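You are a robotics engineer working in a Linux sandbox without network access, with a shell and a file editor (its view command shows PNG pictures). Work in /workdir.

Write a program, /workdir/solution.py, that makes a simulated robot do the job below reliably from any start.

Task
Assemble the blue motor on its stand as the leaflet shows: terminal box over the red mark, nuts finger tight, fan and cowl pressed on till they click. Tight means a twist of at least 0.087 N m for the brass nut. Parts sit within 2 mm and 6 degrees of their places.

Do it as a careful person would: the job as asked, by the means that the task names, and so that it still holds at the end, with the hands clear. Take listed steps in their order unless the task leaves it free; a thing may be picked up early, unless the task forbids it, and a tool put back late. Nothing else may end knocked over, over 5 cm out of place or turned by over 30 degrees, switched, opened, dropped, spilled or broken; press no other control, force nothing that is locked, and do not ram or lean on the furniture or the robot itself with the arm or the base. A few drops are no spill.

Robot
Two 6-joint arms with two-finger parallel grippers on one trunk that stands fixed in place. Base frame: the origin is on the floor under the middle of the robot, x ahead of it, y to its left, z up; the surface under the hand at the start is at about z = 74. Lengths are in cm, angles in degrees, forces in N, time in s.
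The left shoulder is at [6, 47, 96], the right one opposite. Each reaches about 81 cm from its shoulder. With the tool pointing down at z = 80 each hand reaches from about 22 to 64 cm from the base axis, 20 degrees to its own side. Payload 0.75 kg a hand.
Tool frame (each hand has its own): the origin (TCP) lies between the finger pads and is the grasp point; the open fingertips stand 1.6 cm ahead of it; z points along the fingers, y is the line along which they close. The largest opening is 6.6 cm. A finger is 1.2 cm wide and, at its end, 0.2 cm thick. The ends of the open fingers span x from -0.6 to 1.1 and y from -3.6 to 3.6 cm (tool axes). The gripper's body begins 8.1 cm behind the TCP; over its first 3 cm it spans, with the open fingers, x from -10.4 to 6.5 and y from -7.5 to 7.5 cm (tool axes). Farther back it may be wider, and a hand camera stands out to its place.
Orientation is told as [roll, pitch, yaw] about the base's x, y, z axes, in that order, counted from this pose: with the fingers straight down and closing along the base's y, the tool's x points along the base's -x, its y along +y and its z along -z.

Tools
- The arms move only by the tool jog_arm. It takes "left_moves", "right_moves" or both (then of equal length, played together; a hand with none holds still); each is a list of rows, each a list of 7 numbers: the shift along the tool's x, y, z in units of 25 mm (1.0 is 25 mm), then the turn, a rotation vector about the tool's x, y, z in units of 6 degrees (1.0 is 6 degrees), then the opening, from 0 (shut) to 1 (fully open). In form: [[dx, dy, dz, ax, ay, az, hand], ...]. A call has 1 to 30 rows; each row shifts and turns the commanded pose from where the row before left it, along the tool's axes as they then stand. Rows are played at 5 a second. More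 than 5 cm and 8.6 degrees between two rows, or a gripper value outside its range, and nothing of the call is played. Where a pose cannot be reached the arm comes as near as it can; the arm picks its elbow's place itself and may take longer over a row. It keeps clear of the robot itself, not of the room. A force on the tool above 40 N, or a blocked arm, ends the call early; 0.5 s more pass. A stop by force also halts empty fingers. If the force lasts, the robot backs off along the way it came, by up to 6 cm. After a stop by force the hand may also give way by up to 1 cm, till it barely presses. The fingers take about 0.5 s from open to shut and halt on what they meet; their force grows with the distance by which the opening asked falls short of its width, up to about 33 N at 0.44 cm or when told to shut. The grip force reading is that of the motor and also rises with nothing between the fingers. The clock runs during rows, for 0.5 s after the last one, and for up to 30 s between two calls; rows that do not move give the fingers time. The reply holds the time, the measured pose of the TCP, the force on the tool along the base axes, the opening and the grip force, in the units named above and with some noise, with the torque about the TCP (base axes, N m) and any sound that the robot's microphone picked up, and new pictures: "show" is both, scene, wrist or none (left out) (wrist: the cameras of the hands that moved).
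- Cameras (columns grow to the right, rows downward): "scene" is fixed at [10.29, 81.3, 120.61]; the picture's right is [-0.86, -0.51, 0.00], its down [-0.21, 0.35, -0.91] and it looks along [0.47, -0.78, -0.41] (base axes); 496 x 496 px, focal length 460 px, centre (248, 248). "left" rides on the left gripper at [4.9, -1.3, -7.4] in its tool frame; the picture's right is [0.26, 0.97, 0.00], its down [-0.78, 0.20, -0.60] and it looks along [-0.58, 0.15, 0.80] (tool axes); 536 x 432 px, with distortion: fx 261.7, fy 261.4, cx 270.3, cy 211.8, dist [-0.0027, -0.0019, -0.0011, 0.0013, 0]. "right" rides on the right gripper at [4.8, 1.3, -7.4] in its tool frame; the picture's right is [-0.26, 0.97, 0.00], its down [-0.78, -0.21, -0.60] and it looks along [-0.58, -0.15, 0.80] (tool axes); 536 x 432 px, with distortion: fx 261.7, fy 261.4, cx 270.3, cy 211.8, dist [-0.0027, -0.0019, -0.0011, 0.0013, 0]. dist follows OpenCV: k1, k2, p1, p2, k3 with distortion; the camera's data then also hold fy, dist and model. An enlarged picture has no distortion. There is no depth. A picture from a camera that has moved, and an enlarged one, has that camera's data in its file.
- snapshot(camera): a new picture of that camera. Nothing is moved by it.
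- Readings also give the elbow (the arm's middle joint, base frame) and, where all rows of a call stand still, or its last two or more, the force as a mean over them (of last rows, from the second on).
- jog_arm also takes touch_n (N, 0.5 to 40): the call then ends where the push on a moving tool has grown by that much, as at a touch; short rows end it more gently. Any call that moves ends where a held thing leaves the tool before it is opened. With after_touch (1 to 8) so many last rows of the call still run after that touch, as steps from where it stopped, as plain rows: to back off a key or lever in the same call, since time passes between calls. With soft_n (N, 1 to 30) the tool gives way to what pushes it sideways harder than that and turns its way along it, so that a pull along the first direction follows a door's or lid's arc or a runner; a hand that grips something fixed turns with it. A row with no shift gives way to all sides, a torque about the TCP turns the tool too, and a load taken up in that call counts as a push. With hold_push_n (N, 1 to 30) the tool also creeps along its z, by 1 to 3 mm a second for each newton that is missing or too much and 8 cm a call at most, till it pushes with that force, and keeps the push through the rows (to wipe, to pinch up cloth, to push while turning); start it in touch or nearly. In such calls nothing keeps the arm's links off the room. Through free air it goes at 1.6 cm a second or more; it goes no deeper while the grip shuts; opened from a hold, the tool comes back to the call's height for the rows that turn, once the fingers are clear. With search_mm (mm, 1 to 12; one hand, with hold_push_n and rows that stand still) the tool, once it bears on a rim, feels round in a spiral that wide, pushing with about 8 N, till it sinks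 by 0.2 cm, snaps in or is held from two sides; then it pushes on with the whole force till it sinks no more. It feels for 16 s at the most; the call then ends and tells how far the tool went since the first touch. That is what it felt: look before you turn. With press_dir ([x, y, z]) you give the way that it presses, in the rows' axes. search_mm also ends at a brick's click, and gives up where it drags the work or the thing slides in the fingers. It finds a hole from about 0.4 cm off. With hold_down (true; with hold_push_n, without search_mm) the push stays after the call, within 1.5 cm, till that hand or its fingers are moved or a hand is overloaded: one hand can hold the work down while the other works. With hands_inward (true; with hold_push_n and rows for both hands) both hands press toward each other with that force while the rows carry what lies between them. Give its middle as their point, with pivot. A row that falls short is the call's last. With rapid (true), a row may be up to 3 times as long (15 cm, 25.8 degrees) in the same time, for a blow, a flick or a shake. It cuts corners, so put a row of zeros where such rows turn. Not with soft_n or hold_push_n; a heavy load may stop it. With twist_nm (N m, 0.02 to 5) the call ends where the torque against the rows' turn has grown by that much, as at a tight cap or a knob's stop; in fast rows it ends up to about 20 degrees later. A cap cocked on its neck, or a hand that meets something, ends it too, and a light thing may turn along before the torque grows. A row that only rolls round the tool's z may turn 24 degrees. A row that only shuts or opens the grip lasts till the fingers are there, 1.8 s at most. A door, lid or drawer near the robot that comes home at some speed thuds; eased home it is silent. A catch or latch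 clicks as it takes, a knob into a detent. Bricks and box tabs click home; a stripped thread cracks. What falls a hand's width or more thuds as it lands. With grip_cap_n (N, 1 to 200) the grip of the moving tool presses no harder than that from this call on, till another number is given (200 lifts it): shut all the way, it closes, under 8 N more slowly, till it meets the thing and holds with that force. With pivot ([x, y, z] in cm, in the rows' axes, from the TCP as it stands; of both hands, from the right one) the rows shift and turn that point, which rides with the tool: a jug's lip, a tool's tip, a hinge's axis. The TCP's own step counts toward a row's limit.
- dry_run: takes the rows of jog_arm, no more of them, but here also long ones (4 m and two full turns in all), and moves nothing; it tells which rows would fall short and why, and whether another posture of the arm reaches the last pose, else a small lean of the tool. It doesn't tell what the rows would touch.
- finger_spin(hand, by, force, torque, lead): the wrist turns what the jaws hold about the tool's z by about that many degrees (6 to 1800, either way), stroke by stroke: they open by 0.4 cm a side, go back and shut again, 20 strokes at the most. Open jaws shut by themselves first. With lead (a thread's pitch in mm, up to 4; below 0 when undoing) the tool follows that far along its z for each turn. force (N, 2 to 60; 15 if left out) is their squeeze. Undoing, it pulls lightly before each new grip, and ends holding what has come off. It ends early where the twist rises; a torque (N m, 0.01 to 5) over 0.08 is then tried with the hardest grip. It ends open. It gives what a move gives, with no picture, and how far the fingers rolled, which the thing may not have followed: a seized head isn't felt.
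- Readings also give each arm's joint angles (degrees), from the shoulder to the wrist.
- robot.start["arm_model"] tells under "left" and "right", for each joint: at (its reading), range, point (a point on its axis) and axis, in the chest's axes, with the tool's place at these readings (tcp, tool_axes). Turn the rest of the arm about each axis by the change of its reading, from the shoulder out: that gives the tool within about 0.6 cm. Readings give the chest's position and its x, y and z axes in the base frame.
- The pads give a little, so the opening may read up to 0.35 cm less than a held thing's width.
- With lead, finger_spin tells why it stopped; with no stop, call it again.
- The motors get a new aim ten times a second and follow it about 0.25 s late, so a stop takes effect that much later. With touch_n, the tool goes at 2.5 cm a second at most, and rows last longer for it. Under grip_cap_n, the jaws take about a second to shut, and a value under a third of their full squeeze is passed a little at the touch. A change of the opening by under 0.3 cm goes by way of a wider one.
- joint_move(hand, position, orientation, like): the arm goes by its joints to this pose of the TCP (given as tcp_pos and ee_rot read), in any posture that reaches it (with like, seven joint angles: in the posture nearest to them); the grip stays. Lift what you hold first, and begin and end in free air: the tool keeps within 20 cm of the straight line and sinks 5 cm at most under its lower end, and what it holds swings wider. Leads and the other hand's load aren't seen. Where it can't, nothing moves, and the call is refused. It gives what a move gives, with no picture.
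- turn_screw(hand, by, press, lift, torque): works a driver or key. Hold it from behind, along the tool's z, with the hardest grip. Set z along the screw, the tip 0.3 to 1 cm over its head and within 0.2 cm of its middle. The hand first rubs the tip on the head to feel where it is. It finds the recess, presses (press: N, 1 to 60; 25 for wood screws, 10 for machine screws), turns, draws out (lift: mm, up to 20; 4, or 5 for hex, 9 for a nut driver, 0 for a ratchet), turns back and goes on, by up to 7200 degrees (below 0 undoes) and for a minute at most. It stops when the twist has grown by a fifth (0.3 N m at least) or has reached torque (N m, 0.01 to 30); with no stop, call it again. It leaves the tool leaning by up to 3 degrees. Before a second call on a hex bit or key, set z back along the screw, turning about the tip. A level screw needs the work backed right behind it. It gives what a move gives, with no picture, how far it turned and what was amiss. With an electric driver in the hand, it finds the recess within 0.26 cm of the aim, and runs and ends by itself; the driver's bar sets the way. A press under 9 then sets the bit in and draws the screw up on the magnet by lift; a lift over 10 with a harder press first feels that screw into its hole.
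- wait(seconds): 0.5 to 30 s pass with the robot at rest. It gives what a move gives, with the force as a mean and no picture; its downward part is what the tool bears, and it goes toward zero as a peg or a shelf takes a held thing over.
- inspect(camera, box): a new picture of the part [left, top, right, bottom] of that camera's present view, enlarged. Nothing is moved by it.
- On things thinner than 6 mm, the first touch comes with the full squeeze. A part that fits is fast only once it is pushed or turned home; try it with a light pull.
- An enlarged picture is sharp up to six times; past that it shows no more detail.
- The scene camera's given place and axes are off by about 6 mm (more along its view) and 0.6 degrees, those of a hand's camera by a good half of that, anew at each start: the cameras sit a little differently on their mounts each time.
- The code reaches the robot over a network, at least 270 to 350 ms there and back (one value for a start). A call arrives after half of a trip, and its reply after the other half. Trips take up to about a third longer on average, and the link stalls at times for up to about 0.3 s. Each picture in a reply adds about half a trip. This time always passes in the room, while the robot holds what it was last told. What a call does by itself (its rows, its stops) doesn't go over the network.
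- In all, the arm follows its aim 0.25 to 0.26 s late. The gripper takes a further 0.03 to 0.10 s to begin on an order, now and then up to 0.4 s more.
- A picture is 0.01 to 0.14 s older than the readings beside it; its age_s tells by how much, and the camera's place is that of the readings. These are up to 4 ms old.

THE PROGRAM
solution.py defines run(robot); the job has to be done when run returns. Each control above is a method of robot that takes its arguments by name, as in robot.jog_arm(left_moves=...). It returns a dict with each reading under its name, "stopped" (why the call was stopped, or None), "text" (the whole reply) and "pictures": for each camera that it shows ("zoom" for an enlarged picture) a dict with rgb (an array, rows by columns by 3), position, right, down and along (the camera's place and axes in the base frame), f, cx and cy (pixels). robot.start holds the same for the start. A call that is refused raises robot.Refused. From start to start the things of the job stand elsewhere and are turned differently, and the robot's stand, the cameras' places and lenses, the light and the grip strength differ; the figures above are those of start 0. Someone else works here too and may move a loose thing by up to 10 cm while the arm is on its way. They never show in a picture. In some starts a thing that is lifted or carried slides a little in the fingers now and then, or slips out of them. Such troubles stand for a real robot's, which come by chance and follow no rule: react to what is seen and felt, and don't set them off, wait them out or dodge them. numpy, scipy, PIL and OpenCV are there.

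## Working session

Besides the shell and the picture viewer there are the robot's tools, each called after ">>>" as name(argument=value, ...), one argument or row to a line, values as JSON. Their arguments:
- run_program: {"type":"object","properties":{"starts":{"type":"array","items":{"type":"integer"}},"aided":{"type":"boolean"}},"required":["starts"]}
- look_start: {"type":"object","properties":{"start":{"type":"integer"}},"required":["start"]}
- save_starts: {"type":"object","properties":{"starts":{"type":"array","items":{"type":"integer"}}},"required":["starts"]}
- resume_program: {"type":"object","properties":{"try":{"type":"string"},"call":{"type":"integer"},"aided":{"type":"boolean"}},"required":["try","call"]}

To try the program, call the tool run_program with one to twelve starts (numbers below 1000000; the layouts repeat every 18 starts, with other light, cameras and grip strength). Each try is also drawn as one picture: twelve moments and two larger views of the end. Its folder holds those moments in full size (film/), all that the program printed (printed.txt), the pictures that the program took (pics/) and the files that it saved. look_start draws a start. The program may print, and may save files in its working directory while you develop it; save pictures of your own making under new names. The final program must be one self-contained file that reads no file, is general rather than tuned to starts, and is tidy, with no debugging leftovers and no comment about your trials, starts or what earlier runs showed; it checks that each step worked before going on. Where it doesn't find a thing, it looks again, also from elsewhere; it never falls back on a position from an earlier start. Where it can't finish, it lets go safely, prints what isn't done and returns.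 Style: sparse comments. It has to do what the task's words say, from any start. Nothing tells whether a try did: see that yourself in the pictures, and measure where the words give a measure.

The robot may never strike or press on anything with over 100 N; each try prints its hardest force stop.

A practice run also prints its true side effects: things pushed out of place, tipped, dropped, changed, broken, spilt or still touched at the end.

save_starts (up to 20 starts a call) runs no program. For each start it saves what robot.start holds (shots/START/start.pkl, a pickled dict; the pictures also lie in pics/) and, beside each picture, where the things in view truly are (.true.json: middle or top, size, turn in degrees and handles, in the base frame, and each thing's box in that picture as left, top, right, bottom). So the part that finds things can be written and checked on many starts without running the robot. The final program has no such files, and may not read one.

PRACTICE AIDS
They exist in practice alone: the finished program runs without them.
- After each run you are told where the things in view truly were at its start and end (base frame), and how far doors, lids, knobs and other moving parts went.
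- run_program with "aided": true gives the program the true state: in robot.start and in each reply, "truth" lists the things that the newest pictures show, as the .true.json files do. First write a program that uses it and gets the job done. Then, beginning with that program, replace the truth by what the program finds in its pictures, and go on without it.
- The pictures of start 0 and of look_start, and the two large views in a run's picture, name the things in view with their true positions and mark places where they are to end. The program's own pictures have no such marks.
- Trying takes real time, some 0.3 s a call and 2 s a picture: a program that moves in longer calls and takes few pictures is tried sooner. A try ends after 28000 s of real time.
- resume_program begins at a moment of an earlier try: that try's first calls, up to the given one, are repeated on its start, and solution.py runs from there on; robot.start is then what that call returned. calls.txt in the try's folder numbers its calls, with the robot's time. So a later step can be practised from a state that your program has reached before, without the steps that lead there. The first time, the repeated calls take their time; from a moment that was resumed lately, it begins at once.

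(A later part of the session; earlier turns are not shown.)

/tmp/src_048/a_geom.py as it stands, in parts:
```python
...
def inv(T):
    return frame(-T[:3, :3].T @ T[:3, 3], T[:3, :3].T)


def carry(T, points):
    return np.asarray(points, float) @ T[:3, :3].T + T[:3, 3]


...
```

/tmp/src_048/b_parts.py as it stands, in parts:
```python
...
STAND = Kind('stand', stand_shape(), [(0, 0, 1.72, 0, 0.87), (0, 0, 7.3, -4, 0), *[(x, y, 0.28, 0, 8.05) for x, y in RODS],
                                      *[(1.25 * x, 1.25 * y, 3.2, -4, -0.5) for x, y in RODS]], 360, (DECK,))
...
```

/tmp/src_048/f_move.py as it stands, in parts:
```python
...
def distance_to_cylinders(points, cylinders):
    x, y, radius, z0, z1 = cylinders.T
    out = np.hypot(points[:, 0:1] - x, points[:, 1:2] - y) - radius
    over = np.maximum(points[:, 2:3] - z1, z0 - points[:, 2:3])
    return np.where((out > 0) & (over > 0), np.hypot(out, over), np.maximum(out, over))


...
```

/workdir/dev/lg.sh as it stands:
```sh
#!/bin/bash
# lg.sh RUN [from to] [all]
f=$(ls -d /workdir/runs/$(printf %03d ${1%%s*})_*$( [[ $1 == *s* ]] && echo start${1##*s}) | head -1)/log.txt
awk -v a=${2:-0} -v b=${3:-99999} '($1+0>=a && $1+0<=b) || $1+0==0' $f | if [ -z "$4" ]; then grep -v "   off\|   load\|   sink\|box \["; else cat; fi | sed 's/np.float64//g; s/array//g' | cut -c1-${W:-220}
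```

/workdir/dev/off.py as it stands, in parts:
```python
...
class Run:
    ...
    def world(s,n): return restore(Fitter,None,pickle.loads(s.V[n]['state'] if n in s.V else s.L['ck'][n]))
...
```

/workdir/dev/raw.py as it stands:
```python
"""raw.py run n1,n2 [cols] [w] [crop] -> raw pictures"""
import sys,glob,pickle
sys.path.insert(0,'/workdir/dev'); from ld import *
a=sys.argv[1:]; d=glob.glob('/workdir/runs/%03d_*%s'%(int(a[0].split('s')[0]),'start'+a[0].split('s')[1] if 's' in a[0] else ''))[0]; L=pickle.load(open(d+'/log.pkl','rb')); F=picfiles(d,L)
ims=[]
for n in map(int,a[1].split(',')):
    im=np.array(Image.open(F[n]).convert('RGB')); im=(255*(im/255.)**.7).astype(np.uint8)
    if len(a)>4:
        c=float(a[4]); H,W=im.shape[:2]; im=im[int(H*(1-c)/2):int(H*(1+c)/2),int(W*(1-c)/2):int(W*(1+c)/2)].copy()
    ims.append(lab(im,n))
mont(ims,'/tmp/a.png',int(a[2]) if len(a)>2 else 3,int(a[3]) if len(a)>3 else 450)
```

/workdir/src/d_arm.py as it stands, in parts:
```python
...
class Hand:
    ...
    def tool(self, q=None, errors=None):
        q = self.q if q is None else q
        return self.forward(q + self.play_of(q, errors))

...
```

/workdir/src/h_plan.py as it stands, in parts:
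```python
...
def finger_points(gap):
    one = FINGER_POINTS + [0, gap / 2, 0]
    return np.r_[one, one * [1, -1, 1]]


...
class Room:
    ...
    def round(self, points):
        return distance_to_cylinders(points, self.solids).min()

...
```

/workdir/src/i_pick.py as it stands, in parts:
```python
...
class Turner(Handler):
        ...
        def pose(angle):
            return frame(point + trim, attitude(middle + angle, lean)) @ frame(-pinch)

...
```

```bash
cd /workdir && cat src/d_arm.py
```

```text
# ---------------------------------------------------------------- the arms

POINT_DOWN = np.diag([-1.0, 1.0, -1.0])
ELBOW = np.array([5.955, 0, 30.0])
FOREARM, WRIST, WIDEST = 30.0, 19.975, 6.6
TIP, END = np.array([0.3, 0, 1.4]), np.array([0.25, 0, 1.58])
DRAG = 2.5  # the upward force that the joints' friction shows while the tool sinks freely
STRENGTH = 120.0  # the moment, in kg cm, that a shoulder raises with ease
JOINT_LOW = np.array([-120, -80, 10, -110, 12, -166])
JOINT_HIGH = np.array([120, 66.5, 165, 110, 122, 166])


class Trouble(Exception):
    """A step did not work out. The graver it is, the less often the step is tried again."""

    def __init__(self, what, gravity=1):
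        super().__init__(what)
        self.gravity = gravity


def attitude(yaw, lean):
    """Fingers down, their tips swung forward by lean about the line along which they close."""
    return rot_z(yaw) @ rot_y(-lean) @ POINT_DOWN


def weight_of(load):
    return load.kind.weight if load else 0.0


def longest_stretch(weight):
    """How far the wrist may be from the shoulder; a straighter arm would stop on its own friction."""
    return 59.3 - 1.2 * weight


class Hand:
    """Kinematics, readings and motion of one arm. Poses are true ones unless they are called read or aim."""

    def __init__(self, robot, name, errors):
        self.robot, self.name, self.errors = robot, name, errors
        self.side = 1 if name == 'right' else -1
        self.shoulder = np.array([6, -47 * self.side, 96.0])
        self.take(robot.start)
        self.mount = inv(self.forward(self.q)) @ View(robot.start['pictures'][name]).read
        self.aim, self.drift = self.forward(self.q), math.inf
        self.opening, self.way = 1.0, np.zeros(6)
        self.load = self.grip = None
        self.clicks = 0

    def forward(self, q):
        upper = rot_z(self.side * q[0]) @ rot_y(q[1])
        fore = upper @ rot_y(q[2])
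        R = fore @ rot_z(self.side * q[3]) @ rot_y(q[4]) @ rot_z(self.side * q[5])
        return frame(self.shoulder + upper @ ELBOW + fore[:, 2] * FOREARM + R[:, 2] * WRIST, R)

    def wrist(self, T):
        return T[..., :3, 3] - WRIST * T[..., :3, 2] - self.shoulder

    def stretch(self, T):
        return np.linalg.norm(self.wrist(T), axis=-1)

    def inverse(self, T):
        """The joint angles for a pose, or for a stack of poses."""
        w, full = self.wrist(T), self.stretch(T)
        a, crook = norm(ELBOW), math.atan2(ELBOW[0], ELBOW[2])
        d = np.clip(full, 1, a + FOREARM - 0.01)
        bend = np.arccos((d * d - a * a - FOREARM ** 2) / (2 * a * FOREARM)) + crook
        lift = np.arccos(w[..., 2] / full) - np.arccos((d * d + a * a - FOREARM ** 2) / (2 * a * d)) - crook
        yaw = np.arctan2(w[..., 1], w[..., 0])
        cy, sy, cp, sp = (f(angle)[..., None] for angle in (yaw, lift + bend) for f in (np.cos, np.sin))
        out, y, up = cy * T[..., 0, :] + sy * T[..., 1, :], cy * T[..., 1, :] - sy * T[..., 0, :], T[..., 2, :]
        x, z = cp * out - sp * up, sp * out + cp * up
        return np.degrees(np.stack([self.side * yaw, lift, bend, self.side * np.arctan2(y[..., 2], x[..., 2]),
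                                    np.arccos(np.clip(z[..., 2], -1, 1)), self.side * np.arctan2(z[..., 1], -z[..., 0])], -1))

    def reaches(self, T, stretch=59.6):
        q = self.inverse(T)
        return (self.stretch(T) < stretch) & (T[..., 0, 3] > 21) & ((q > JOINT_LOW) & (q < JOINT_HIGH)).all(-1)

    def leaned_to_reach(self, T, stretch=59.9):
        """T, with the tool leaned about its tip as far as reaching it needs."""
        axis = unit(np.cross(T[:3, 3] - self.shoulder, UP))
        for lean in sorted(range(-70, 70), key=abs):
            leaned = nudged(T, np.r_[0, 0, 0, axis * lean])
            if self.reaches(leaned, stretch):
                return leaned
        raise Trouble(f'the {self.name} arm does not reach there')

    def jacobian(self, q):
        T = self.forward(q)
        return np.array([gap_to(T, self.forward(q + d)) for d in np.eye(6) * 0.01]).T * 100

    def joints_at(self, read, q):
        """Sharpens the coarsely told joint angles with the finely told pose."""
        weights = np.array([150, 150, 150, 30, 30, 30])[:, None]
        J = self.jacobian(q) * weights
        return q + np.linalg.solve(J.T @ J + np.eye(6) * 100, J.T @ (gap_to(self.forward(q), read) * weights[:, 0]))

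    def take(self, reply):
        key = self.name + '_'
        R = Rotation.from_euler('xyz', reply[key + 'ee_rot'], degrees=True).as_matrix() @ POINT_DOWN
        self.q = self.joints_at(frame(reply[key + 'tcp_pos'], R), np.delete(reply[key + 'joint angles'], 2))
        self.gap = reply[key + 'finger_gap']
        self.force = np.array(reply.get(key + 'mean force', reply[key + 'force']))
        self.torque = np.array(reply[key + 'wrist_torque'])

    def play_of(self, q, errors=None):
        """True less read joint angles: fixed offsets, sag under the arm's weight, and what was last seen on top."""
        e = self.errors if errors is None else errors
        upper, fore, tool = np.sin(np.radians([q[1] + 11, q[1] + q[2], q[1] + q[2] + q[4]]))
        return e[:6] + e[15:21] + [0, e[12] * (upper + 0.7 * fore - 1.3), e[13] * (fore - 1), 0, e[14] * tool, 0]

    def tool(self, q=None, errors=None):
        q = self.q if q is None else q
        return self.forward(q + self.play_of(q, errors))

    def eye(self, errors=None):
        """The camera in the tool's frame."""
        return nudged(self.mount, (self.errors if errors is None else errors)[6:12])

    def joints_for(self, T):
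        q = self.inverse(T)
        return q - self.play_of(q)

    def send(self, aims, **options):
        """Plays the aims as rows and tells why the arm stopped early, if it did."""
        rows, ends, at = [], [], self.aim
        for aim in aims:
            move, start = gap_to(at, aim), at
            n = max(1, math.ceil(norm(move[:3]) / 4.5), math.ceil(norm(move[3:]) / (25.4 if options.get('rapid') else 8.4)))
            for i in range(1, n + 1):
                end = nudged(start, move * i / n)
                step = inv(at) @ end
                rows.append([*map(float, step[:3, 3] / 2.5), *map(float, rotvec(step) / 6), float(self.opening)])
                ends.append(end)
                at = end
        for first in range(0, len(rows), 30):
            batch = rows[first:first + 30]
            reply = self.robot.jog_arm(**{self.name + '_moves': batch}, **options)
            self.take(reply)
            self.clicks += len(re.findall('heard:.*snap', reply['text'])) - len(re.findall('heard:.*pop', reply['text']))
            self.drift += 1
            self.aim = ends[first + len(batch) - 1]
            why = reply['stopped'] or next((key for key in reply if 'out of reach' in key), None)
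            if why:
                self.aim, self.drift = self.forward(self.q), math.inf
            if self.load and (self.gap < 0.15 or 'left the tool' in str(why)):
                self.take(self.robot.wait(seconds=1))
                raise Trouble(f'the {self.load.kind.name} has slipped')
            if why:
                return why
        return None

    def resync(self):
        """Makes the commanded pose a known one again; only for free air."""
        angles = Rotation.from_matrix(self.aim[:3, :3] @ POINT_DOWN).as_euler('xyz', degrees=True)
        try:
            self.take(self.robot.joint_move(hand=self.name, position=self.aim[:3, 3].tolist(),
                                            orientation=angles.tolist(), like=np.insert(self.q, 2, 0).tolist()))
            self.drift = 0
        except self.robot.Refused:
            pass

    def lead(self, q, way):
        """How far the aims have to run ahead of joints that turn this way, against sag and friction."""
        weight = weight_of(self.load)
        sag = np.array([0, 0.75 + 0.01 * q[1] + 1.6 * weight, 0.45 + 0.15 * weight, 0, 0.15, 0])
        return way * np.array([0.09, 0.5 + 0.01 * q[1] + 0.4 * weight, 0.45, 0.15, 0.2, 0.2]) - sag

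    def moment(self, T, weight, centre=0 * UP):
        """What the shoulder bears at T, in kg cm, with a weight at that point of the tool."""
        wrist, tool, load = (np.linalg.norm((T @ frame(point))[..., :2, 3] - self.shoulder[:2], axis=-1)
                             for point in (-WRIST * UP, 0 * UP, centre))
        elbow = norm(ELBOW) * np.sin(np.radians(self.inverse(T)[..., 1] + 11))
        return 0.8 * elbow + 1.01 * wrist + 0.36 * tool + weight * load

    def lifts(self, T, load, reserve=0.0):
        return self.moment(T, load.kind.weight, carry(load.local, UP * load.kind.height / 2)) < STRENGTH - reserve

    def spared(self, poses, load):
        """The poses, moved outward wherever the shoulder is too loaded to rise, so that the elbow lifts alone."""
        result = poses[:1]
        for T in poses[1:]:
            lift = self.inverse(result[-1])[1]
            if weight_of(load) > 0.5 and self.inverse(T)[1] < lift and not self.lifts(result[-1], load):
                elbow, wrist = rot_y(lift) @ ELBOW, self.wrist(T)
                reach = elbow[0] + math.sqrt(max(FOREARM ** 2 - (wrist[2] - elbow[2]) ** 2, 0))
                T = shifted(T, unit(wrist * [1, 1, 0]) * (reach - norm(wrist[:2])))
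            result.append(T)
        return result

    def follow(self, poses, **options):
        aims, last = [], self.q
        for wanted, T in zip(poses, self.spared([self.tool(), *poses], self.load)[1:]):
            q = self.joints_for(T)
            self.way = np.where(np.abs(q - last) > 0.05, np.sign(q - last), self.way)
            self.way[1] *= T is wanted
            aims.append(self.forward(q + self.lead(q, self.way)))
            last = q
        return self.send(aims + aims[-1:], **options)

    def line_to(self, T, step=0.5, **options):
        start = self.tool()
        way = gap_to(start, T)
        n = int(max(norm(way[:3]) / step, norm(way[3:]) / 3)) + 1
        return self.follow([nudged(start, way * i / n) for i in range(1, n + 1)], **options)

    def allowance(self, shift):
        """The shift of the aim that takes up most of the joints' slack and moves the tool by this much."""
        J, weight, middle = self.jacobian(self.q), weight_of(self.load), self.lead(self.q, 0)
        into, lag = np.linalg.inv(J), self.inverse(self.aim) - self.q - middle
        lag -= 0.8 * (weight < 0.5) * into[:, 3:] @ np.linalg.solve(into[3:, 3:], lag[3:])
        band = self.lead(self.q, np.array([1, 0.8, 0.55, 0.5, 0.4, 1])) - middle
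        low, high, total = np.minimum(-band - lag, 0), np.maximum(band - lag, 0), np.array(shift, float)
        for _ in range(60):
            total += 0.2 * (shift + 0.6 * J[:3] @ np.clip(into[:, :3] @ total, low, high) - total)
        return total

    def slide(self, shift, step=0.2, turn=np.zeros(3), about=TIP, **options):
        """Shifts the tool, sideways first. Small turns are carried out in lumps, so most slides have none."""
        parts = np.linspace(0, 1, max(2, math.ceil(norm(shift) / step)) + 1)[1:]
        start, back = self.aim @ frame(about), frame(-about)
        moves = [np.r_[shift, turn] * np.minimum(np.array([2, 2, 1, 2, 2, 2]) * u, 1) for u in (*parts, 1)]
        return self.send([nudged(start, np.r_[self.allowance(move[:3]), move[3:]]) @ back for move in moves], **options)

    def lower(self, point, goal, within, askew):
        """Brings a point of the tool down to where it is at the goal, in ever shorter legs, steering on the readings."""
        free = self.force[2]
        for _ in range(9):
            off = gap_to(self.tool() @ frame(point), goal @ frame(point))
            log('   off', rot_z(-heading(goal[:3, 3] - self.shoulder)) @ off[:3], off[3:], self.force[2])
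            if self.force[2] > max(free + 7, 7 - 3 * weight_of(self.load)) or off[2] > 0.2:
                break
            if off[2] > -0.12 and norm(off[:2]) < within:
                break
            far = off[2] < -0.45
            shift = np.r_[0.85 * off[:2], min(off[2] * (0.6 if far else 0.9), 0)]
            if self.slide(shift, turn=off[3:] * (far and norm(off[3:]) > askew), about=point):
                break
        return carry(goal, point) - carry(self.tool(), point)

    def home_in(self, point, goal, within, askew=math.inf):
        """Lowers the tool to the goal, and does it over again from a little higher if it ends beside it."""
        for _ in range(2):
            off = self.lower(point, goal, within, askew)
            if norm(off[:2]) < within:
                return off
            self.line_to(shifted(self.tool(), UP * 1.0))
        return self.lower(point, goal, within, askew)

    def sink(self, point, goal, push, steer=False):
        """Lets a point of the tool down to the goal's height, or till it presses with that force or a click is heard."""
        clicks, push = self.clicks, push + DRAG - 2 * weight_of(self.load)
        for _ in range(25):
            off, missing = goal - carry(self.tool(), point), push - self.force[2]
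            log('   sink', off, self.force)
            if off[2] > -0.08 or missing < 0 or self.clicks > clicks:
                break
            leg = np.clip(min(-off[2], missing / 8), 0.2, 0.3 if steer else 1.0)
            if self.slide(np.r_[0.6 * steer * off[:2], -leg], 0.3):
                break

    def stir(self, radius):
        """Circles from the wrist out to the radius and back, so that a part that rests on a rim slips in."""
        turns, wrist, most = np.linspace(0, 1, 25)[1:], self.aim @ frame(-WRIST * UP), math.degrees(radius / WRIST) + 0.15
        self.send([wrist @ frame(R=rot(rot_z(1440 * u)[:, 0] * most * math.sin(math.pi * u) ** 0.5)) @ frame(WRIST * UP)
                   for u in (*turns, 1)])

    def rise(self, height):
        self.line_to(self.leaned_to_reach(shifted(self.tool(), UP * height), 60.2))

    def set_gap(self, gap):
        self.opening = float(np.clip(gap / WIDEST, 0, 1))
        self.send([self.aim])

    def shut(self, force=200):
        self.opening = 0.0
        self.send([self.aim], grip_cap_n=force)
```

```bash
cd /workdir && grep -E "^(89|9[0-9]) " runs/051_start60/moves.txt | cut -c1-230; sed -n 160,173p src/b_parts.py; cat > dev/t51.py <<'E'
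exec(open('/workdir/dev/off.py').read())
R=Run('051_start60')
for n in (88,94):
    w=R.world(n); h=w.hands['left']; T=h.tool(); S=w.pose(w.stand)
    L=inv(S)@T; print(n,L.round(2),h.gap)
    for gap in (2.5,4.0,6.6):
        P=carry(L,finger_points(gap)); print(gap, distance_to_cylinders(P,STAND.bulk[2:6]).min(0).round(2))
E
python dev/t51.py; python dev/raw.py 51s60 88,94 2 500
```

```text
89 l rows 3 tcp [50.09 12.87 80.94] lag [ 0.1  -1.33  0.45 -0.29 -0.7   0.1 ] q [37. 50. 58.  2. 71.  9.] gap 2.36 F [ 3. -3.  1.] M [0.07 0.19 0.04] 
90 l rows 3 tcp [50.05 12.87 80.9 ] lag [ 0.23 -1.39  0.46 -0.31 -0.74  0.14] q [37. 50. 58.  2. 71.  9.] gap 2.36 F [ 4. -3.  1.] M [ 0.04  0.11 -0.03] 
91 l rows 3 tcp [49.97 12.78 80.9 ] lag [ 0.19 -1.25  0.19 -0.32 -0.61  0.11] q [37. 50. 58.  2. 71. 10.] gap 2.36 F [ 2. -1.  0.] M [0.01 0.09 0.01] 
92 l rows 1 tcp [50.07 12.84 80.77] lag [ 0.14 -1.28 -0.03  0.14 -0.13 -0.16] q [37. 50. 59.  2. 71. 10.] gap 3.96 F [ 5. -3. -0.] M [0.03 0.18 0.03] 
93 l rows 7 tcp [50.17 12.78 83.33] lag [ 0.09 -2.47 -0.29 -0.07 -0.32  0.06] q [37. 48. 57.  2. 74. 10.] gap 3.96 F [ 3. -2. -4.] M [-0.12 -0.1   0.  ] 
96 l rows 6 tcp [50.21 12.91 91.62] lag [ 0.19 -2.82 -1.11 -0.02  0.27 -0.25] q [37. 45. 47.  2. 88. 10.] gap 5.55 F [ 3. -1. -7.] M [-0.06 -0.18  0.  ] 
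98 l rows 13 tcp [41.19 30.57 91.9 ] lag [-0.3  -1.86 -0.24  0.26 -0.2  -0.4 ] q [ 24.  11. 103.   3.  67.  -3.] gap 5.55 F [ 7. -3. -4.] M [ 0.08  0.13 -0.03] 


def spread(xy, z, tilt, turn):
    return np.diag(np.square([xy, xy, z, tilt, tilt, turn]))


class Thing:
    """A part and its pose, told relative to what carries it: 'bench', 'stand', 'left' or 'right'."""

    def __init__(self, kind, anchor, local, doubt=None, shape=None):
        self.kind, self.anchor, self.local, self.doubt = kind, anchor, local, doubt
        self.shape = shape or kind.shape
        self.match = self.seen = self.tint = 0.0
        self.sight = UP
88 [[ 0.87 -0.5  -0.03 -0.32]
 [-0.5  -0.87 -0.    0.13]
 [-0.02  0.02 -1.    2.86]
 [ 0.    0.    0.    1.  ]] 2.36
2.5 [1.33 1.39 2.39 2.2 ]
4.0 [0.6  0.65 2.58 2.42]
6.6 [-0.2  -0.16  3.27  3.17]
94 [[ 0.87 -0.49 -0.04 -0.42]
 [-0.49 -0.87 -0.01  0.2 ]
 [-0.03  0.03 -1.    5.29]
 [ 0.    0.    0.    1.  ]] 3.96
2.5 [1.46 1.64 2.77 2.51]
4.0 [0.74 0.94 2.92 2.68]
6.6 [-0.11 -0.16  3.53  3.35]
```

View /tmp/a.png

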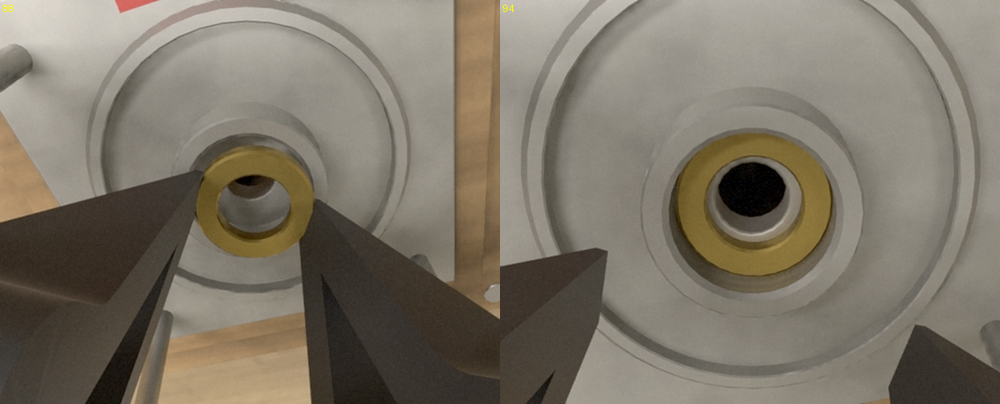

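```bash
cd /workdir && grep -E "^(52[0-7]) " runs/051_start56/moves.txt | cut -c1-260; W=160 dev/lg.sh 51s56 518 625 | grep -v "fit \|detect\| off \|  load" | cut -c1-150| head -40; grep -E "^(57[0-4]) " runs/051_start71/moves.txt | cut -c1-260;  grep -E "^(76[89]|77[0-3]) " runs/051_start61/moves.txt | cut -c1-260
```

```text
520 l rows 16 tcp [45.3   8.99 87.96] lag [-0.14 -1.68 -0.31  0.17  0.33 -0.19] q [  44.   44.   57.   -2.   79. -123.] gap 1.13 F [ 10. -10.  -0.] M [0.15 0.03 0.01] 
521 l rows 2 tcp [45.29  8.99 87.96] lag [ 0.1  -2.04 -0.17  0.11  0.22 -0.18] q [  44.   44.   57.   -2.   79. -123.] gap 1.13 F [ 11. -11.  -1.] M [0.19 0.21 0.03] 
522 l rows 4 tcp [45.32  9.23 88.27] lag [ 0.28 -2.41 -0.93  0.17 -0.21 -0.18] q [  44.   44.   56.   -2.   80. -123.] gap 1.13 F [ -5.   7. -14.] M [-0.26 -0.11 -0.03] 
523 l rows 2 tcp [45.3   8.96 87.99] lag [ 0.05 -1.95 -0.29  0.2   0.01 -0.25] q [  44.   44.   57.   -2.   78. -123.] gap 1.13 F [ 8. -7.  1.] M [0.3  0.24 0.01] 
524 l rows 6 tcp [45.42  9.53 88.78] lag [ 0.61 -3.05 -1.93  0.15  0.74 -0.07] q [  44.   44.   56.   -2.   81. -123.] gap 1.13 F [  0.   2. -16.] M [-0.29 -0.14  0.  ] 
526 l rows 0 tcp [45.4   9.44 92.4 ] lag [ 0.    0.01 -0.07 -0.    0.04 -0.  ] q [  44.   42.   51.   -2.   86. -123.] gap 0.00 F [-0.  0.  1.] M [ 0.06  0.08 -0.01] 
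518 === CK hover real 909 cpu 93 clock 914.10
522 pull 0.31 [ -4.7   7.1 -13.7]
524 bring 0.28 165
525   ! jog_arm stopped in row 4 (left hand): the held thing left the tool; the commanded pose is now the measured one
526 TROUBLE the nut has slipped
526 === CK step 10 nut real 937 cpu 93 clock 929.50
526 plan nut 0.39 left 0.00 [3.68 3.68 7.38]
535 gap 1.13 for 1.20
537 taken [ 0.01  0.   -0.07 -0.18 -0.08  0.65] [-0.2  0.2 -5.2]
537 bring 0.27 165
557 === CK hover real 1020 cpu 98 clock 988.50
560 pull 0.60 [ 1.8 -0.8 -3.9]
562 bring 0.33 165
583 === CK hover real 1098 cpu 101 clock 1039.30
586 pull 0.65 [ 0.9 -0.6 -4.5]
588 bring 0.41 165
612 === CK hover real 1184 cpu 104 clock 1093.30
615 pull 1.13 [-3.   1.2 -3. ]
617 TROUBLE the nut does not go on
617 === CK step 10 nut real 1200 cpu 104 clock 1103.30
617 bring 0.10 330
570 l rows 4 tcp [52.63 15.71 88.29] lag [-0.35 -2.36 -0.76 -0.02 -0.26 -0.15] q [  33.   49.   46.    0.   86. -117.] gap 1.14 F [  2.  -2. -10.] M [0.   0.18 0.05] 
571 l rows 2 tcp [52.87 16.05 87.79] lag [-0.05  0.07 -0.51  0.11 -0.07 -0.16] q [  33.   49.   47.    1.   85. -117.] gap 1.14 F [ 5. -3. 12.] M [0.17 0.15 0.  ] 
572 l rows 6 tcp [52.22 15.35 89.45] lag [-0.92 -2.86 -1.14 -0.21  0.07 -0.19] q [  33.   49.   44.    1.   89. -117.] gap 1.14 F [ -6.   1. -14.] M [-0.06 -0.14  0.01] 
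768 l rows 13 tcp [46.21 11.88 88.75] lag [ 0.18 -1.1   0.36 -0.12 -0.09  1.48] q [ 41.  39.  64.  -2.  74. 149.] gap 2.36 F [ 9. -8. -1.] M [0.02 0.08 0.03] 
769 l rows 8 tcp [45.42 11.81 88.21] lag [ 0.14 -0.77  0.15 -0.05 -0.15  1.32] q [ 42.  39.  67.  -2.  72. 150.] gap 2.36 F [ 8. -6.  0.] M [0.12 0.18 0.01] 
770 l rows 1 tcp [45.38 11.81 88.23] lag [ 0.11 -0.71  0.08 -0.06 -0.14  1.5 ] q [ 42.  38.  67.  -2.  72. 150.] gap 1.22 F [ 3. -2. -0.] M [-0.07  0.   -0.06] 
771 l rows 39 tcp [45.63 11.5  88.38] lag [0. 0. 0. 0. 0. 0.] q [ 42.  39.  65.  -1.  73. 138.] gap 0.00 F [ 3. -4.  2.] M [ 0.09  0.05 -0.02] stopped in row 4 (left hand): the held thing left the tool; the commanded pose is now the measured one
772 l rows 3 tcp [45.66 11.49 88.38] lag [ 0.02  0.02 -0.03 -0.05  0.08 -0.28] q [ 42.  39.  65.  -1.  72. 135.] gap 0.00 F [ 3. -2.  3.] M [ 0.21  0.15 -0.04] 
773 l rows 1 tcp [45.72 11.5  88.35] lag [ 0.03  0.03 -0.11  0.08  0.3  -0.21] q [ 42.  39.  66.  -1.  72. 135.] gap 2.32 F [ 4. -4.  2.] M [ 0.06  0.16 -0.01] 
```

```bash
cd /workdir && for d in runs/048_start* runs/051_start*; do echo -n "$(basename $d): "; grep -h " pull " $d/printed.txt | sed -E 's/.*pull ([-0-9.]+) \[ *[-0-9.]+ +[-0-9.]+ +([-0-9.]+) *\].*/\1(\2)/' | tr '\n' ' '; echo; done | grep "(" | cut -c1-200
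```

```text
(no output)
```

```bash
cd /workdir && W=170 dev/lg.sh 51s61 755 790 | grep -v "fit \|detect\| off \|  load" | cut -c1-170| head -24; W=170 dev/lg.sh 51s63 135 205 | grep -v "fit \|detect\| off \|  load" | cut -c1-150| head -30
```

```text
757    turned 1293.13 150.00 [-0.05 -0.02 -0.15] [ 0.01  0.02 -0.06] 1.10 1.10 [0.27 0.25 0.02] [ 6.7 -7.1  0.3]
761    turned 993.14 150.00 [-0.   -0.05 -0.07] [ 0.07 -0.    0.  ] 1.10 1.10 [ 0.05 -0.03  0.  ] [ 3.4 -3.1 -0.1]
763   ! jog_arm stops so far: 1 / stopped in row 14 (left hand): the arm was blocked (hand on something outside); the commanded pose is now the measured one
764   ! jog_arm stops so far: 1
765   ! jog_arm stops so far: 1
766   ! jog_arm stops so far: 2 / stopped in row 14 (left hand): the arm was blocked (hand on something outside); the commanded pose is now the measured one
766    turned 693.33 150.00 [0.86 0.7  0.29] [-0.59 -0.23  0.33] 1.18 1.14 [0.48 0.28 0.29] [ 3.1 -3.  -0.1]
767   ! jog_arm stops so far: 2
768   ! jog_arm stops so far: 2
769   ! jog_arm stops so far: 2
770   ! jog_arm stops so far: 2
771   ! jog_arm stops so far: 2 / stopped in row 4 (left hand): the held thing left the tool; the commanded pose is now the measured one
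771    turned 409.32 150.00 [-0.79 -0.08 -1.12] [-0.16  0.33 -0.75] 1.22 0.00 [ 0.09  0.05 -0.02] [ 2.8 -3.5  1.5]
772   ! jog_arm stops so far: 2
772    snug -0.05 [ 0.21  0.15 -0.04] 0.00
773   ! jog_arm stops so far: 2
774   ! jog_arm stops so far: 2
775   ! jog_arm stops so far: 2
776   ! jog_arm stops so far: 2 / stopped in row 3 (left hand): the torque grew by the amount asked; the commanded pose is now the measured one
776    turned 379.32 134.13 [-0.11 -0.06 -0.17] [ 0.06  0.05 -0.14] 1.10 1.10 [-0.04 -0.01 -0.23] [ 1.8 -1.7  2.8]
777   ! jog_arm stops so far: 2
777    snug 0.11 [0.15 0.29 0.12] 1.10
778   ! jog_arm stops so far: 2
778    snug 0.23 [-0.08  0.11  0.23] 1.10
146 gap 1.36 for 1.00
147 TROUBLE the fingers missed the rotor
147 === CK step 2 rotor real 274 cpu 31 clock 249.20
147 plan rotor 6.25 right 30.00 [ 0.   0.  -3.4]
158 gap 1.27 for 1.00
159 TROUBLE the fingers missed the rotor
159 === CK step 2 rotor real 285 cpu 31 clock 268.10
159 plan rotor 6.25 right 30.00 [ 0.   0.  -3.4]
168 gap 1.36 for 1.00
169 TROUBLE the fingers missed the rotor
169 === CK step 2 rotor real 295 cpu 32 clock 284.90
169 plan rotor 6.30 right 30.00 [ 0.   0.  -3.4]
177 gap 1.29 for 1.00
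178 TROUBLE the fingers missed the rotor
178 === CK step 2 rotor real 308 cpu 32 clock 300.50
178 plan rotor 6.28 right 30.00 [ 0.   0.  -3.4]
188 gap 1.34 for 1.00
189 TROUBLE the fingers missed the rotor
189 === CK step 2 rotor real 321 cpu 32 clock 318.20
189 plan rotor 6.26 right 30.00 [ 0.   0.  -3.4]
198 gap 1.32 for 1.00
199 TROUBLE the fingers missed the rotor
199 === CK step 2 rotor real 334 cpu 33 clock 334.80
199 plan rotor 6.26 right 30.00 [ 0.   0.  -3.4]
201 TROUBLE the rotor is no longer where it was
202 === CK step 2 rotor real 339 cpu 33 clock 339.30
205 FOUND rotor [54.33 -7.93 75.93] 0.74
205 TROUBLE the rotor cannot be reached
```

```bash
cd /workdir && cat dev/lg.sh | head -12; for d in runs/048_start* runs/051_start*; do echo -n "$(basename $d): "; grep -h " pull " $d/log.txt | sed -E 's/.*pull ([-0-9.]+) \[ *[-0-9.]+ +[-0-9.]+ +([-0-9.]+) *\].*/\1(\2)/' | tr '\n' ' '; echo; done | grep "(" | cut -c1-200;  grep -E "^(75[6-9]|76[0-7]) " runs/051_start61/moves.txt | cut -c1-200; grep -E "^(14[0-7]) " runs/051_start63/moves.txt | cut -c1-200;  W=170 dev/lg.sh 51s63 135 147; grep -n "def rotor_shape" -A8 src/b_parts.py; grep -n "^FINGER" -A3 src/b_parts.py
```

```text
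#!/bin/bash
# lg.sh RUN [from to] [all]
f=$(ls -d /workdir/runs/$(printf %03d ${1%%s*})_*$( [[ $1 == *s* ]] && echo start${1##*s}) | head -1)/log.txt
awk -v a=${2:-0} -v b=${3:-99999} '($1+0>=a && $1+0<=b) || $1+0==0' $f | if [ -z "$4" ]; then grep -v "   off\|   load\|   sink\|box \["; else cat; fi | sed 's/np.float64//g; s/array//g' | cut -c1-${W:-220}
048_start37: 0.01(0.4) 
048_start39: 0.01(-4.2) 0.01(-2.9) 0.02(-5.5) 0.01(-4.4) 
048_start46: 0.07(-12.5) 0.01(-2.2) -0.03(3.4) 0.29(-13.) 
048_start49: 0.02(-5.9) 0.01(-4.3) 0.18(-15.2) 0.02(-3.) 
051_start55: 0.01(-4.2) 0.01(-3.8) 0.29(-13.9) 
051_start56: 0.31(-13.7) 0.60(-3.9) 0.65(-4.5) 1.13(-3.) 0.71(-2.9) 0.61(-3.9) 0.86(-3.9) 0.65(-3.8) 0.74(-2.9) 0.65(-4.) 0.66(-3.9) 0.56(-4.6) 0.91(-2.6) 0.69(-3.) 0.53(-3.3) 0.83(-2.4) 0.66(-3.9) 0.
051_start59: 0.01(-5.9) -0.01(-0.9) 0.13(-13.) 
051_start61: 0.00(-3.5) 0.01(-1.7) 0.13(-16.3) 
051_start62: -0.00(-11.4) 0.28(-12.3) 0.07(-17.9) 0.00(-3.6) 
051_start68: 0.03(-16.6) 0.01(-0.5) 0.01(-3.2) -0.02(-6.9) 
051_start69: 0.02(-4.9) 0.02(-4.2) 0.16(-15.7) 
051_start71: 0.07(-10.6) 0.55(-10.2) 0.33(-1.7) -0.00(-1.5) 0.23(-0.5) 
756 l rows 1 tcp [45.4  11.74 87.79] lag [ 0.21 -1.92  0.07 -0.03 -0.53  0.29] q [ 42.  40.  65.  -1.  74. 151.] gap 1.10 F [ 3. -3. -1.] M [-0.13 -0.12  0.02] 
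757 l rows 15 tcp [45.26 11.57 87.7 ] lag [-0.1  -1.93  0.07  0.17 -0.44 -0.29] q [  43.   40.   65.   -2.   74. -149.] gap 1.10 F [ 7. -7.  0.] M [0.27 0.25 0.02] 
758 l rows 1 tcp [45.31 11.53 87.7 ] lag [-0.06 -1.85 -0.08  0.11 -0.11 -0.25] q [  42.   40.   65.   -2.   73. -149.] gap 2.32 F [ 8. -8. -1.] M [0.13 0.15 0.  ] 
759 l rows 14 tcp [45.45 11.83 87.71] lag [ 0.31 -1.87 -0.    0.07 -0.47  0.05] q [ 42.  40.  65.  -2.  74. 151.] gap 2.32 F [ 7. -7. -2.] M [ 0.01  0.05 -0.05] 
760 l rows 1 tcp [45.41 11.81 87.71] lag [ 0.28 -1.77 -0.2   0.03 -0.29  0.02] q [ 42.  40.  65.  -1.  73. 151.] gap 1.10 F [ 8. -7. -0.] M [ 0.21  0.25 -0.02] 
761 l rows 15 tcp [45.21 11.58 87.64] lag [-0.07 -2.03  0.22  0.11 -0.82 -0.44] q [  43.   40.   65.   -2.   74. -148.] gap 1.10 F [ 3. -3. -0.] M [ 0.05 -0.03  0.  ] 
762 l rows 1 tcp [45.26 11.54 87.65] lag [-0.07 -1.99  0.17  0.13 -0.58 -0.45] q [  43.   40.   65.   -2.   74. -148.] gap 2.32 F [ 7. -7. -2.] M [0.09 0.17 0.01] 
763 l rows 14 tcp [44.7  11.09 87.35] lag [ 0. -0.  0.  0. -0.  0.] q [ 43.  40.  65.  -1.  74. 128.] gap 2.32 F [ 2.  1. -0.] M [ 0.08  0.38 -0.59] stopped in row 14 (left hand): the arm was blocked 
764 l rows 7 tcp [44.78 11.09 87.33] lag [-1.06 -0.14 -0.85 -0.25  0.25 -0.52] q [ 43.  41.  64.  -1.  75. 127.] gap 2.32 F [-7.  5. -8.] M [-0.2   0.21 -0.47] 
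765 l rows 1 tcp [45.03 11.14 87.39] lag [-0.87 -0.21 -0.6  -0.14  0.37 -1.06] q [ 43.  41.  64.  -1.  75. 128.] gap 1.18 F [-5.  3. -4.] M [-0.05  0.07 -0.29] 
766 l rows 14 tcp [45.86 11.76 87.31] lag [-0.  0. -0.  0.  0.  0.] q [  42.   41.   65.   -2.   73. -133.] gap 1.14 F [ 3. -3. -0.] M [0.48 0.28 0.29] stopped in row 14 (left hand): the arm was block
767 l rows 1 tcp [45.8  12.14 87.3 ] lag [ 0.3   0.03 -0.06 -0.07 -0.77 -1.47] q [  42.   41.   65.   -1.   74. -132.] gap 2.32 F [-3.  2.  0.] M [ 0.34 -0.02  0.36] 
140 r rows 7 tcp [53.07 -3.03 89.82] lag [ 0.08 -0.26 -0.72  0.13  0.15 -0.13] q [42. 45. 58.  5. 47. -7.] gap 2.60 F [-4. -3.  1.] M [ 0.13 -0.08  0.01] 
142 r rows 13 tcp [53.28 -2.85 87.64] lag [ 0.09 -0.44  0.21  0.41 -0.55 -0.46] q [42. 47. 58.  5. 44. -7.] gap 2.60 F [1. 2. 2.] M [-0.14  0.08  0.04] 
143 r rows 7 tcp [53.27 -2.87 86.52] lag [ 0.09 -0.56  0.3   0.4  -0.5  -0.38] q [42. 47. 59.  5. 42. -8.] gap 2.60 F [2. 2. 3.] M [-0.15  0.08  0.  ] 
144 r rows 3 tcp [53.21 -2.94 86.08] lag [ 0.1  -0.52  0.17  0.39 -0.44 -0.36] q [42. 48. 60.  5. 42. -8.] gap 2.60 F [1. 1. 2.] M [-0.17  0.11  0.01] 
145 r rows 3 tcp [53.08 -3.01 85.7 ] lag [ 0.06 -0.41 -0.74  0.41 -0.23 -0.36] q [42. 48. 60.  5. 42. -8.] gap 2.60 F [-6. -7.  0.] M [ 0.04 -0.07  0.01] 
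146 r rows 1 tcp [53.09 -2.94 85.68] lag [ 0.01 -0.45 -0.77  0.43  0.03 -0.42] q [42. 48. 60.  5. 42. -8.] gap 1.36 F [-3. -3.  1.] M [-0.13  0.13  0.01] 
147 r rows 1 tcp [53.05 -2.95 85.63] lag [ 0.   -0.52 -0.66  0.43 -0.2  -0.35] q [42. 48. 60.  5. 42. -8.] gap 2.56 F [-7. -6.  1.] M [ 0.07 -0.08  0.02] 
139   fit right rotor 0.76/1.00 d [ 0.48  0.38 -0.05 -0.05 -0.1  -0.2 ]
139   fit right rotor 0.56/1.00 d [ 1.25  0.72 -0.25 -0.16 -0.26  7.98]
141   fit right rotor 0.80/0.86 d [ 0.07  0.04 -0.01 -0.03 -0.   -0.12]
141   fit right rotor 0.61/0.86 d [ 0.3   0.25 -0.35 -0.14  0.07 10.58]
146 gap 1.36 for 1.00
147 TROUBLE the fingers missed the rotor
147 === CK step 2 rotor real 274 cpu 31 clock 249.20
147 plan rotor 6.25 right 30.00 [ 0.   0.  -3.4]
59:def rotor_shape():
60-    s = Shape(0.15).turned([(0, 0), (0.5, 0), (0.5, 4.65), (1.65, 4.65), (2.0, 5.1), (2.0, 7.96), (1.7, 8.37, 0.5),
61-                            (0.7, 8.38), (0.7, 9.68), (0.5, 9.7, 0.5), (0.5, 11.68), (0.4, 11.72, 0.5), (0.4, 13.46),
62-                            (0, 13.5)])
63-    return s.paint('dim', 2.05, 7.2).paint('dim', 2.05, 6.0).paint('pale', 1.3, 8.45)
64-
65-
66-def capacitor_shape():
67-    s = Shape(0.15).turned([(0, 0), (1.25, 0), (1.25, 3.58), (1.25, 4.39), (1.25, 5.05), (1.05, 5.21), (0, 5.21)])
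112:FINGERTIPS = {side: fingertip_shape(side) for side in (-1, 1)}
113-# Sections of a finger: z, x from, x to, y from, y to.
114:FINGER = np.array([(1.58, -0.17, 0.83, 0, 0.17), (-0.6, -0.97, 1.25, 0.2, 1.15), (-3.2, -1.9, 1.85, 0.4, 2.0),
115-                   (-4.0, -2.2, 2.6, 0.45, 2.15), (-5.6, -2.4, 2.6, 0.45, 2.15), (-7.3, -1.9, 1.9, 0.45, 2.3)])
116:FINGER_POINTS = np.array([(x0 + (x1 - x0) * t, y, z) for a, b in zip(FINGER, FINGER[1:])
117-                          for z, x0, x1, y0, y1 in np.linspace(a, b, int((a[0] - b[0]) / 0.5), endpoint=False)
118-                          for t in np.linspace(0, 1, int(2.5 + (x1 - x0) / 0.8)) for y in (y0, y1)])
119-# Boxes round the gripper's body and cameras: least and greatest x, y, z.
```

```bash
cd /workdir && grep -n "def shield_shape" -A10 src/b_parts.py; W=170 dev/lg.sh 51s61 735 790 | grep "NUT\|stroke\|turned"; python dev/raw.py 51s61 $(W=170 dev/lg.sh 51s61 735 790 | grep "NUT" | cut -d' ' -f1 | tr '\n' ',' | sed 's/,$//') 2 600; grep -c "was blocked" runs/0{48,51}_start*/log.txt | grep -v ":0"
```

```text
38:def shield_shape():
39-    s = Shape(0.25).turned([(3.6, 0, 0), (3.6, 0.22, 0), (4.2, 0.22, 0.5), (4.2, 0.78), (3.88, 0.8, 0.3),
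40-                            (3.88, 1.08, 0.3), (3.61, 1.15, 0.3), (3.61, 0.8, 0.3), (1.8, 0.8), (1.79, 2.06),
41-                            (0.58, 2.04, 2), (0.57, 1.0, 0)])
42-    for at in RODS:
43-        s.turned([(0.72, 0.22, 0.5), (0.72, 0.78), (0.44, 0.8, 0.5), (0.36, 0.71), (0.36, 0.22, 0)], at, 1.5)
44-    return s.paint('grey', 2.9, 0.85).paint('grey', 1.3, 2.1)
45-
46-
47-def cowl_shape():
48-    slots = [(r, 3.1, 0.4) for r in (3.43, 3.1, 2.79, 2.46, 2.14, 1.82)]
735 NUT 0.79 0.98 [ 0.02 -0.02  0.68] -13.69
741    turned 2460.52 118.19 [ 0.02 -0.01  0.1 ] [ 0.05 -0.04  0.14] 1.10 1.10 [0.24 0.18 0.01] [  9.8 -10.2  -0.2]
745    turned 2192.14 149.81 [-0.05 -0.1  -0.01] [ 0.12 -0.    0.05] 1.10 1.10 [ 0.13  0.15 -0.01] [ 5.  -5.3  0.3]
749    turned 1892.63 150.00 [ 0.07 -0.   -0.03] [0.09 0.   0.04] 1.10 1.10 [ 0.2   0.26 -0.01] [ 6.9 -7.5  0.3]
753    turned 1592.73 150.00 [-0.16 -0.02 -0.07] [0.02 0.   0.03] 1.10 1.10 [ 0.06 -0.17 -0.01] [ 6.6 -6.2  0. ]
757    turned 1293.13 150.00 [-0.05 -0.02 -0.15] [ 0.01  0.02 -0.06] 1.10 1.10 [0.27 0.25 0.02] [ 6.7 -7.1  0.3]
761    turned 993.14 150.00 [-0.   -0.05 -0.07] [ 0.07 -0.    0.  ] 1.10 1.10 [ 0.05 -0.03  0.  ] [ 3.4 -3.1 -0.1]
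766    turned 693.33 150.00 [0.86 0.7  0.29] [-0.59 -0.23  0.33] 1.18 1.14 [0.48 0.28 0.29] [ 3.1 -3.  -0.1]
771    turned 409.32 150.00 [-0.79 -0.08 -1.12] [-0.16  0.33 -0.75] 1.22 0.00 [ 0.09  0.05 -0.02] [ 2.8 -3.5  1.5]
776    turned 379.32 134.13 [-0.11 -0.06 -0.17] [ 0.06  0.05 -0.14] 1.10 1.10 [-0.04 -0.01 -0.23] [ 1.8 -1.7  2.8]
786 NUT 0.80 0.98 [ 0.01  0.01 -0.05] 49.38
runs/051_start61/log.txt:2
```

View /tmp/a.png

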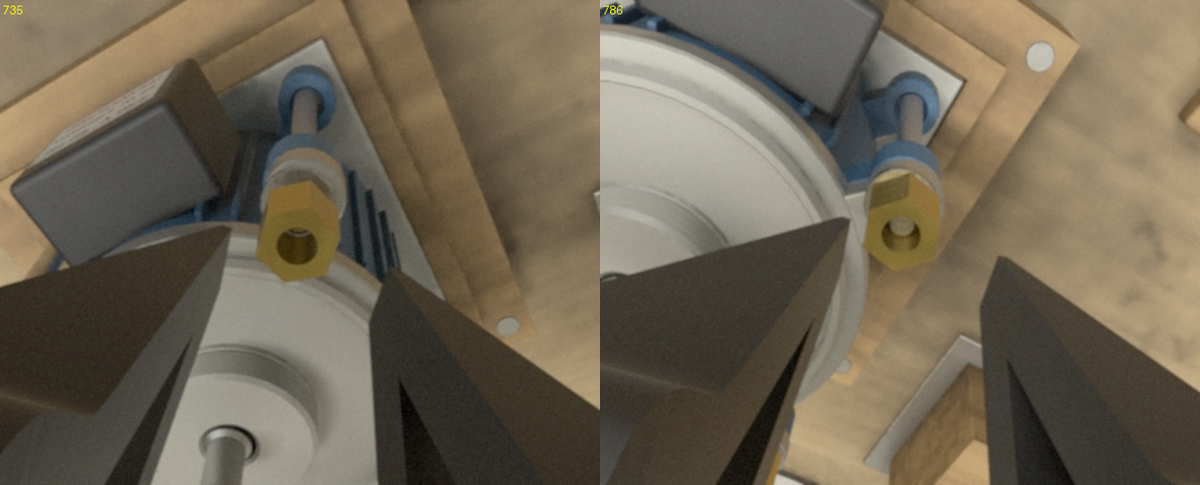

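```bash
cd /workdir && W=170 dev/lg.sh 51s66 195 228 all | grep -v "fit \|detect" | cut -c1-130| tail -32; grep -E "^(21[0-9]|22[0-7]) " runs/051_start66/moves.txt | cut -c1-170 | sed 's/lag.*gap/gap/'
```

```text
219    sink [ 0.46 -0.73 -3.  ] [ -9.7 -13.   11.4]
220 bring 7.08 0
222    load 0 0 0.46 0.60 0.26
222    load 1 0 0.50 0.60 0.29
222    load 1 6 0.42 0.60 0.24
222    load 1 -6 0.39 0.60 0.41
222    load 1 13 0.25 0.60 0.21
222    load 1 -13 0.46 0.60 0.50
222    load 1 21 0.37 0.60 0.22
222    load 1 -21 0.16 0.60 0.45
222    load 1 30 0.25 0.60 0.31
222    load 1 -30 0.14 0.60 0.57
222    off [-1.69  0.09 -0.88] [ 2.58 -0.98 -0.71] -6.30
223   ! jog_arm stops so far: 1, the hardest at 40 N / stopped in row 6 (right hand): the force on the tool passed its limit at 40
224    load 0 0 0.47 0.60 0.25
224    load 1 0 0.41 0.60 0.26
224    load 1 6 0.38 0.60 0.24
224    load 1 -6 0.32 0.60 0.37
224    load 1 13 0.33 0.60 0.21
224    load 1 -13 0.35 0.60 0.51
224    load 1 21 0.33 0.60 0.19
224    load 1 -21 0.20 0.60 0.48
224    load 1 30 0.29 0.60 0.29
224    load 1 -30 0.15 0.60 0.50
224    off [-0.22  0.46  2.15] [ 3.03  0.3  -0.28] -0.20
225   ! jog_arm stops so far: 1, the hardest at 40 N
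225    off [0.03 0.69 1.74] [ 3.78 -1.1   0.66] -12.60
226   ! jog_arm stops so far: 1, the hardest at 40 N / stopped in row 2 (right hand): the held thing left the tool; the commanded 
227   ! wait stops so far: 1, the hardest at 40 N
227 TROUBLE the stator has slipped
227 === CK step 3 stator real 494 cpu 47 clock 419.40
228   ! jog_arm stops so far: 1, the hardest at 40 N
210 r rows 3 tcp [45.41  8.74 89.26] gap 4.14 F [-6. -5.  5.] M [-0.14 -0.23 -0.07] 
211 r rows 3 tcp [45.36  8.79 89.07] gap 4.22 F [-8. -8.  6.] M [-0.05 -0.27 -0.15] 
212 r rows 3 tcp [45.24  8.77 88.52] gap 4.26 F [-5. -4.  4.] M [-0.07 -0.2  -0.07] 
213 r rows 3 tcp [45.11  8.78 87.94] gap 4.33 F [-9. -9.  4.] M [-0.06 -0.22 -0.16] 
214 r rows 3 tcp [45.11  8.89 87.75] gap 4.37 F [-8. -6.  4.] M [-0.13 -0.21 -0.15] 
215 r rows 3 tcp [45.07  8.96 87.59] gap 4.41 F [-7. -6.  6.] M [-0.08 -0.24 -0.17] 
216 r rows 3 tcp [45.07  8.99 87.59] gap 4.41 F [-6. -8.  8.] M [-0.22 -0.33 -0.31] 
217 r rows 25 tcp [45.08  8.98 87.54] gap 4.41 F [ -9. -10.   9.] M [-0.32 -0.36 -0.42] 
218 r rows 25 tcp [45.09  8.97 87.52] gap 4.45 F [ -9. -10.   9.] M [-0.32 -0.47 -0.51] 
219 r rows 25 tcp [45.19  8.87 87.36] gap 4.45 F [-10. -13.  11.] M [-0.63 -0.19 -0.55] 
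220 r rows 15 tcp [46.16  9.61 92.9 ] gap 4.03 F [ -6.  -8. -11.] M [ 0.06  0.29 -0.1 ] 
221 r rows 9 tcp [46.76  9.69 93.55] gap 4.03 F [ 3.  2. -6.] M [-0.16  0.42  0.05] 
223 r rows 9 tcp [46.1   8.41 89.57] gap 3.99 F [-2. -1. -0.] M [ 0.03 -0.03 -0.04] stopped in row 6 (righ
225 r rows 4 tcp [46.3   8.25 90.15] gap 3.99 F [ -1.   0. -13.] M [-0.04  0.09 -0.2 ] 
```

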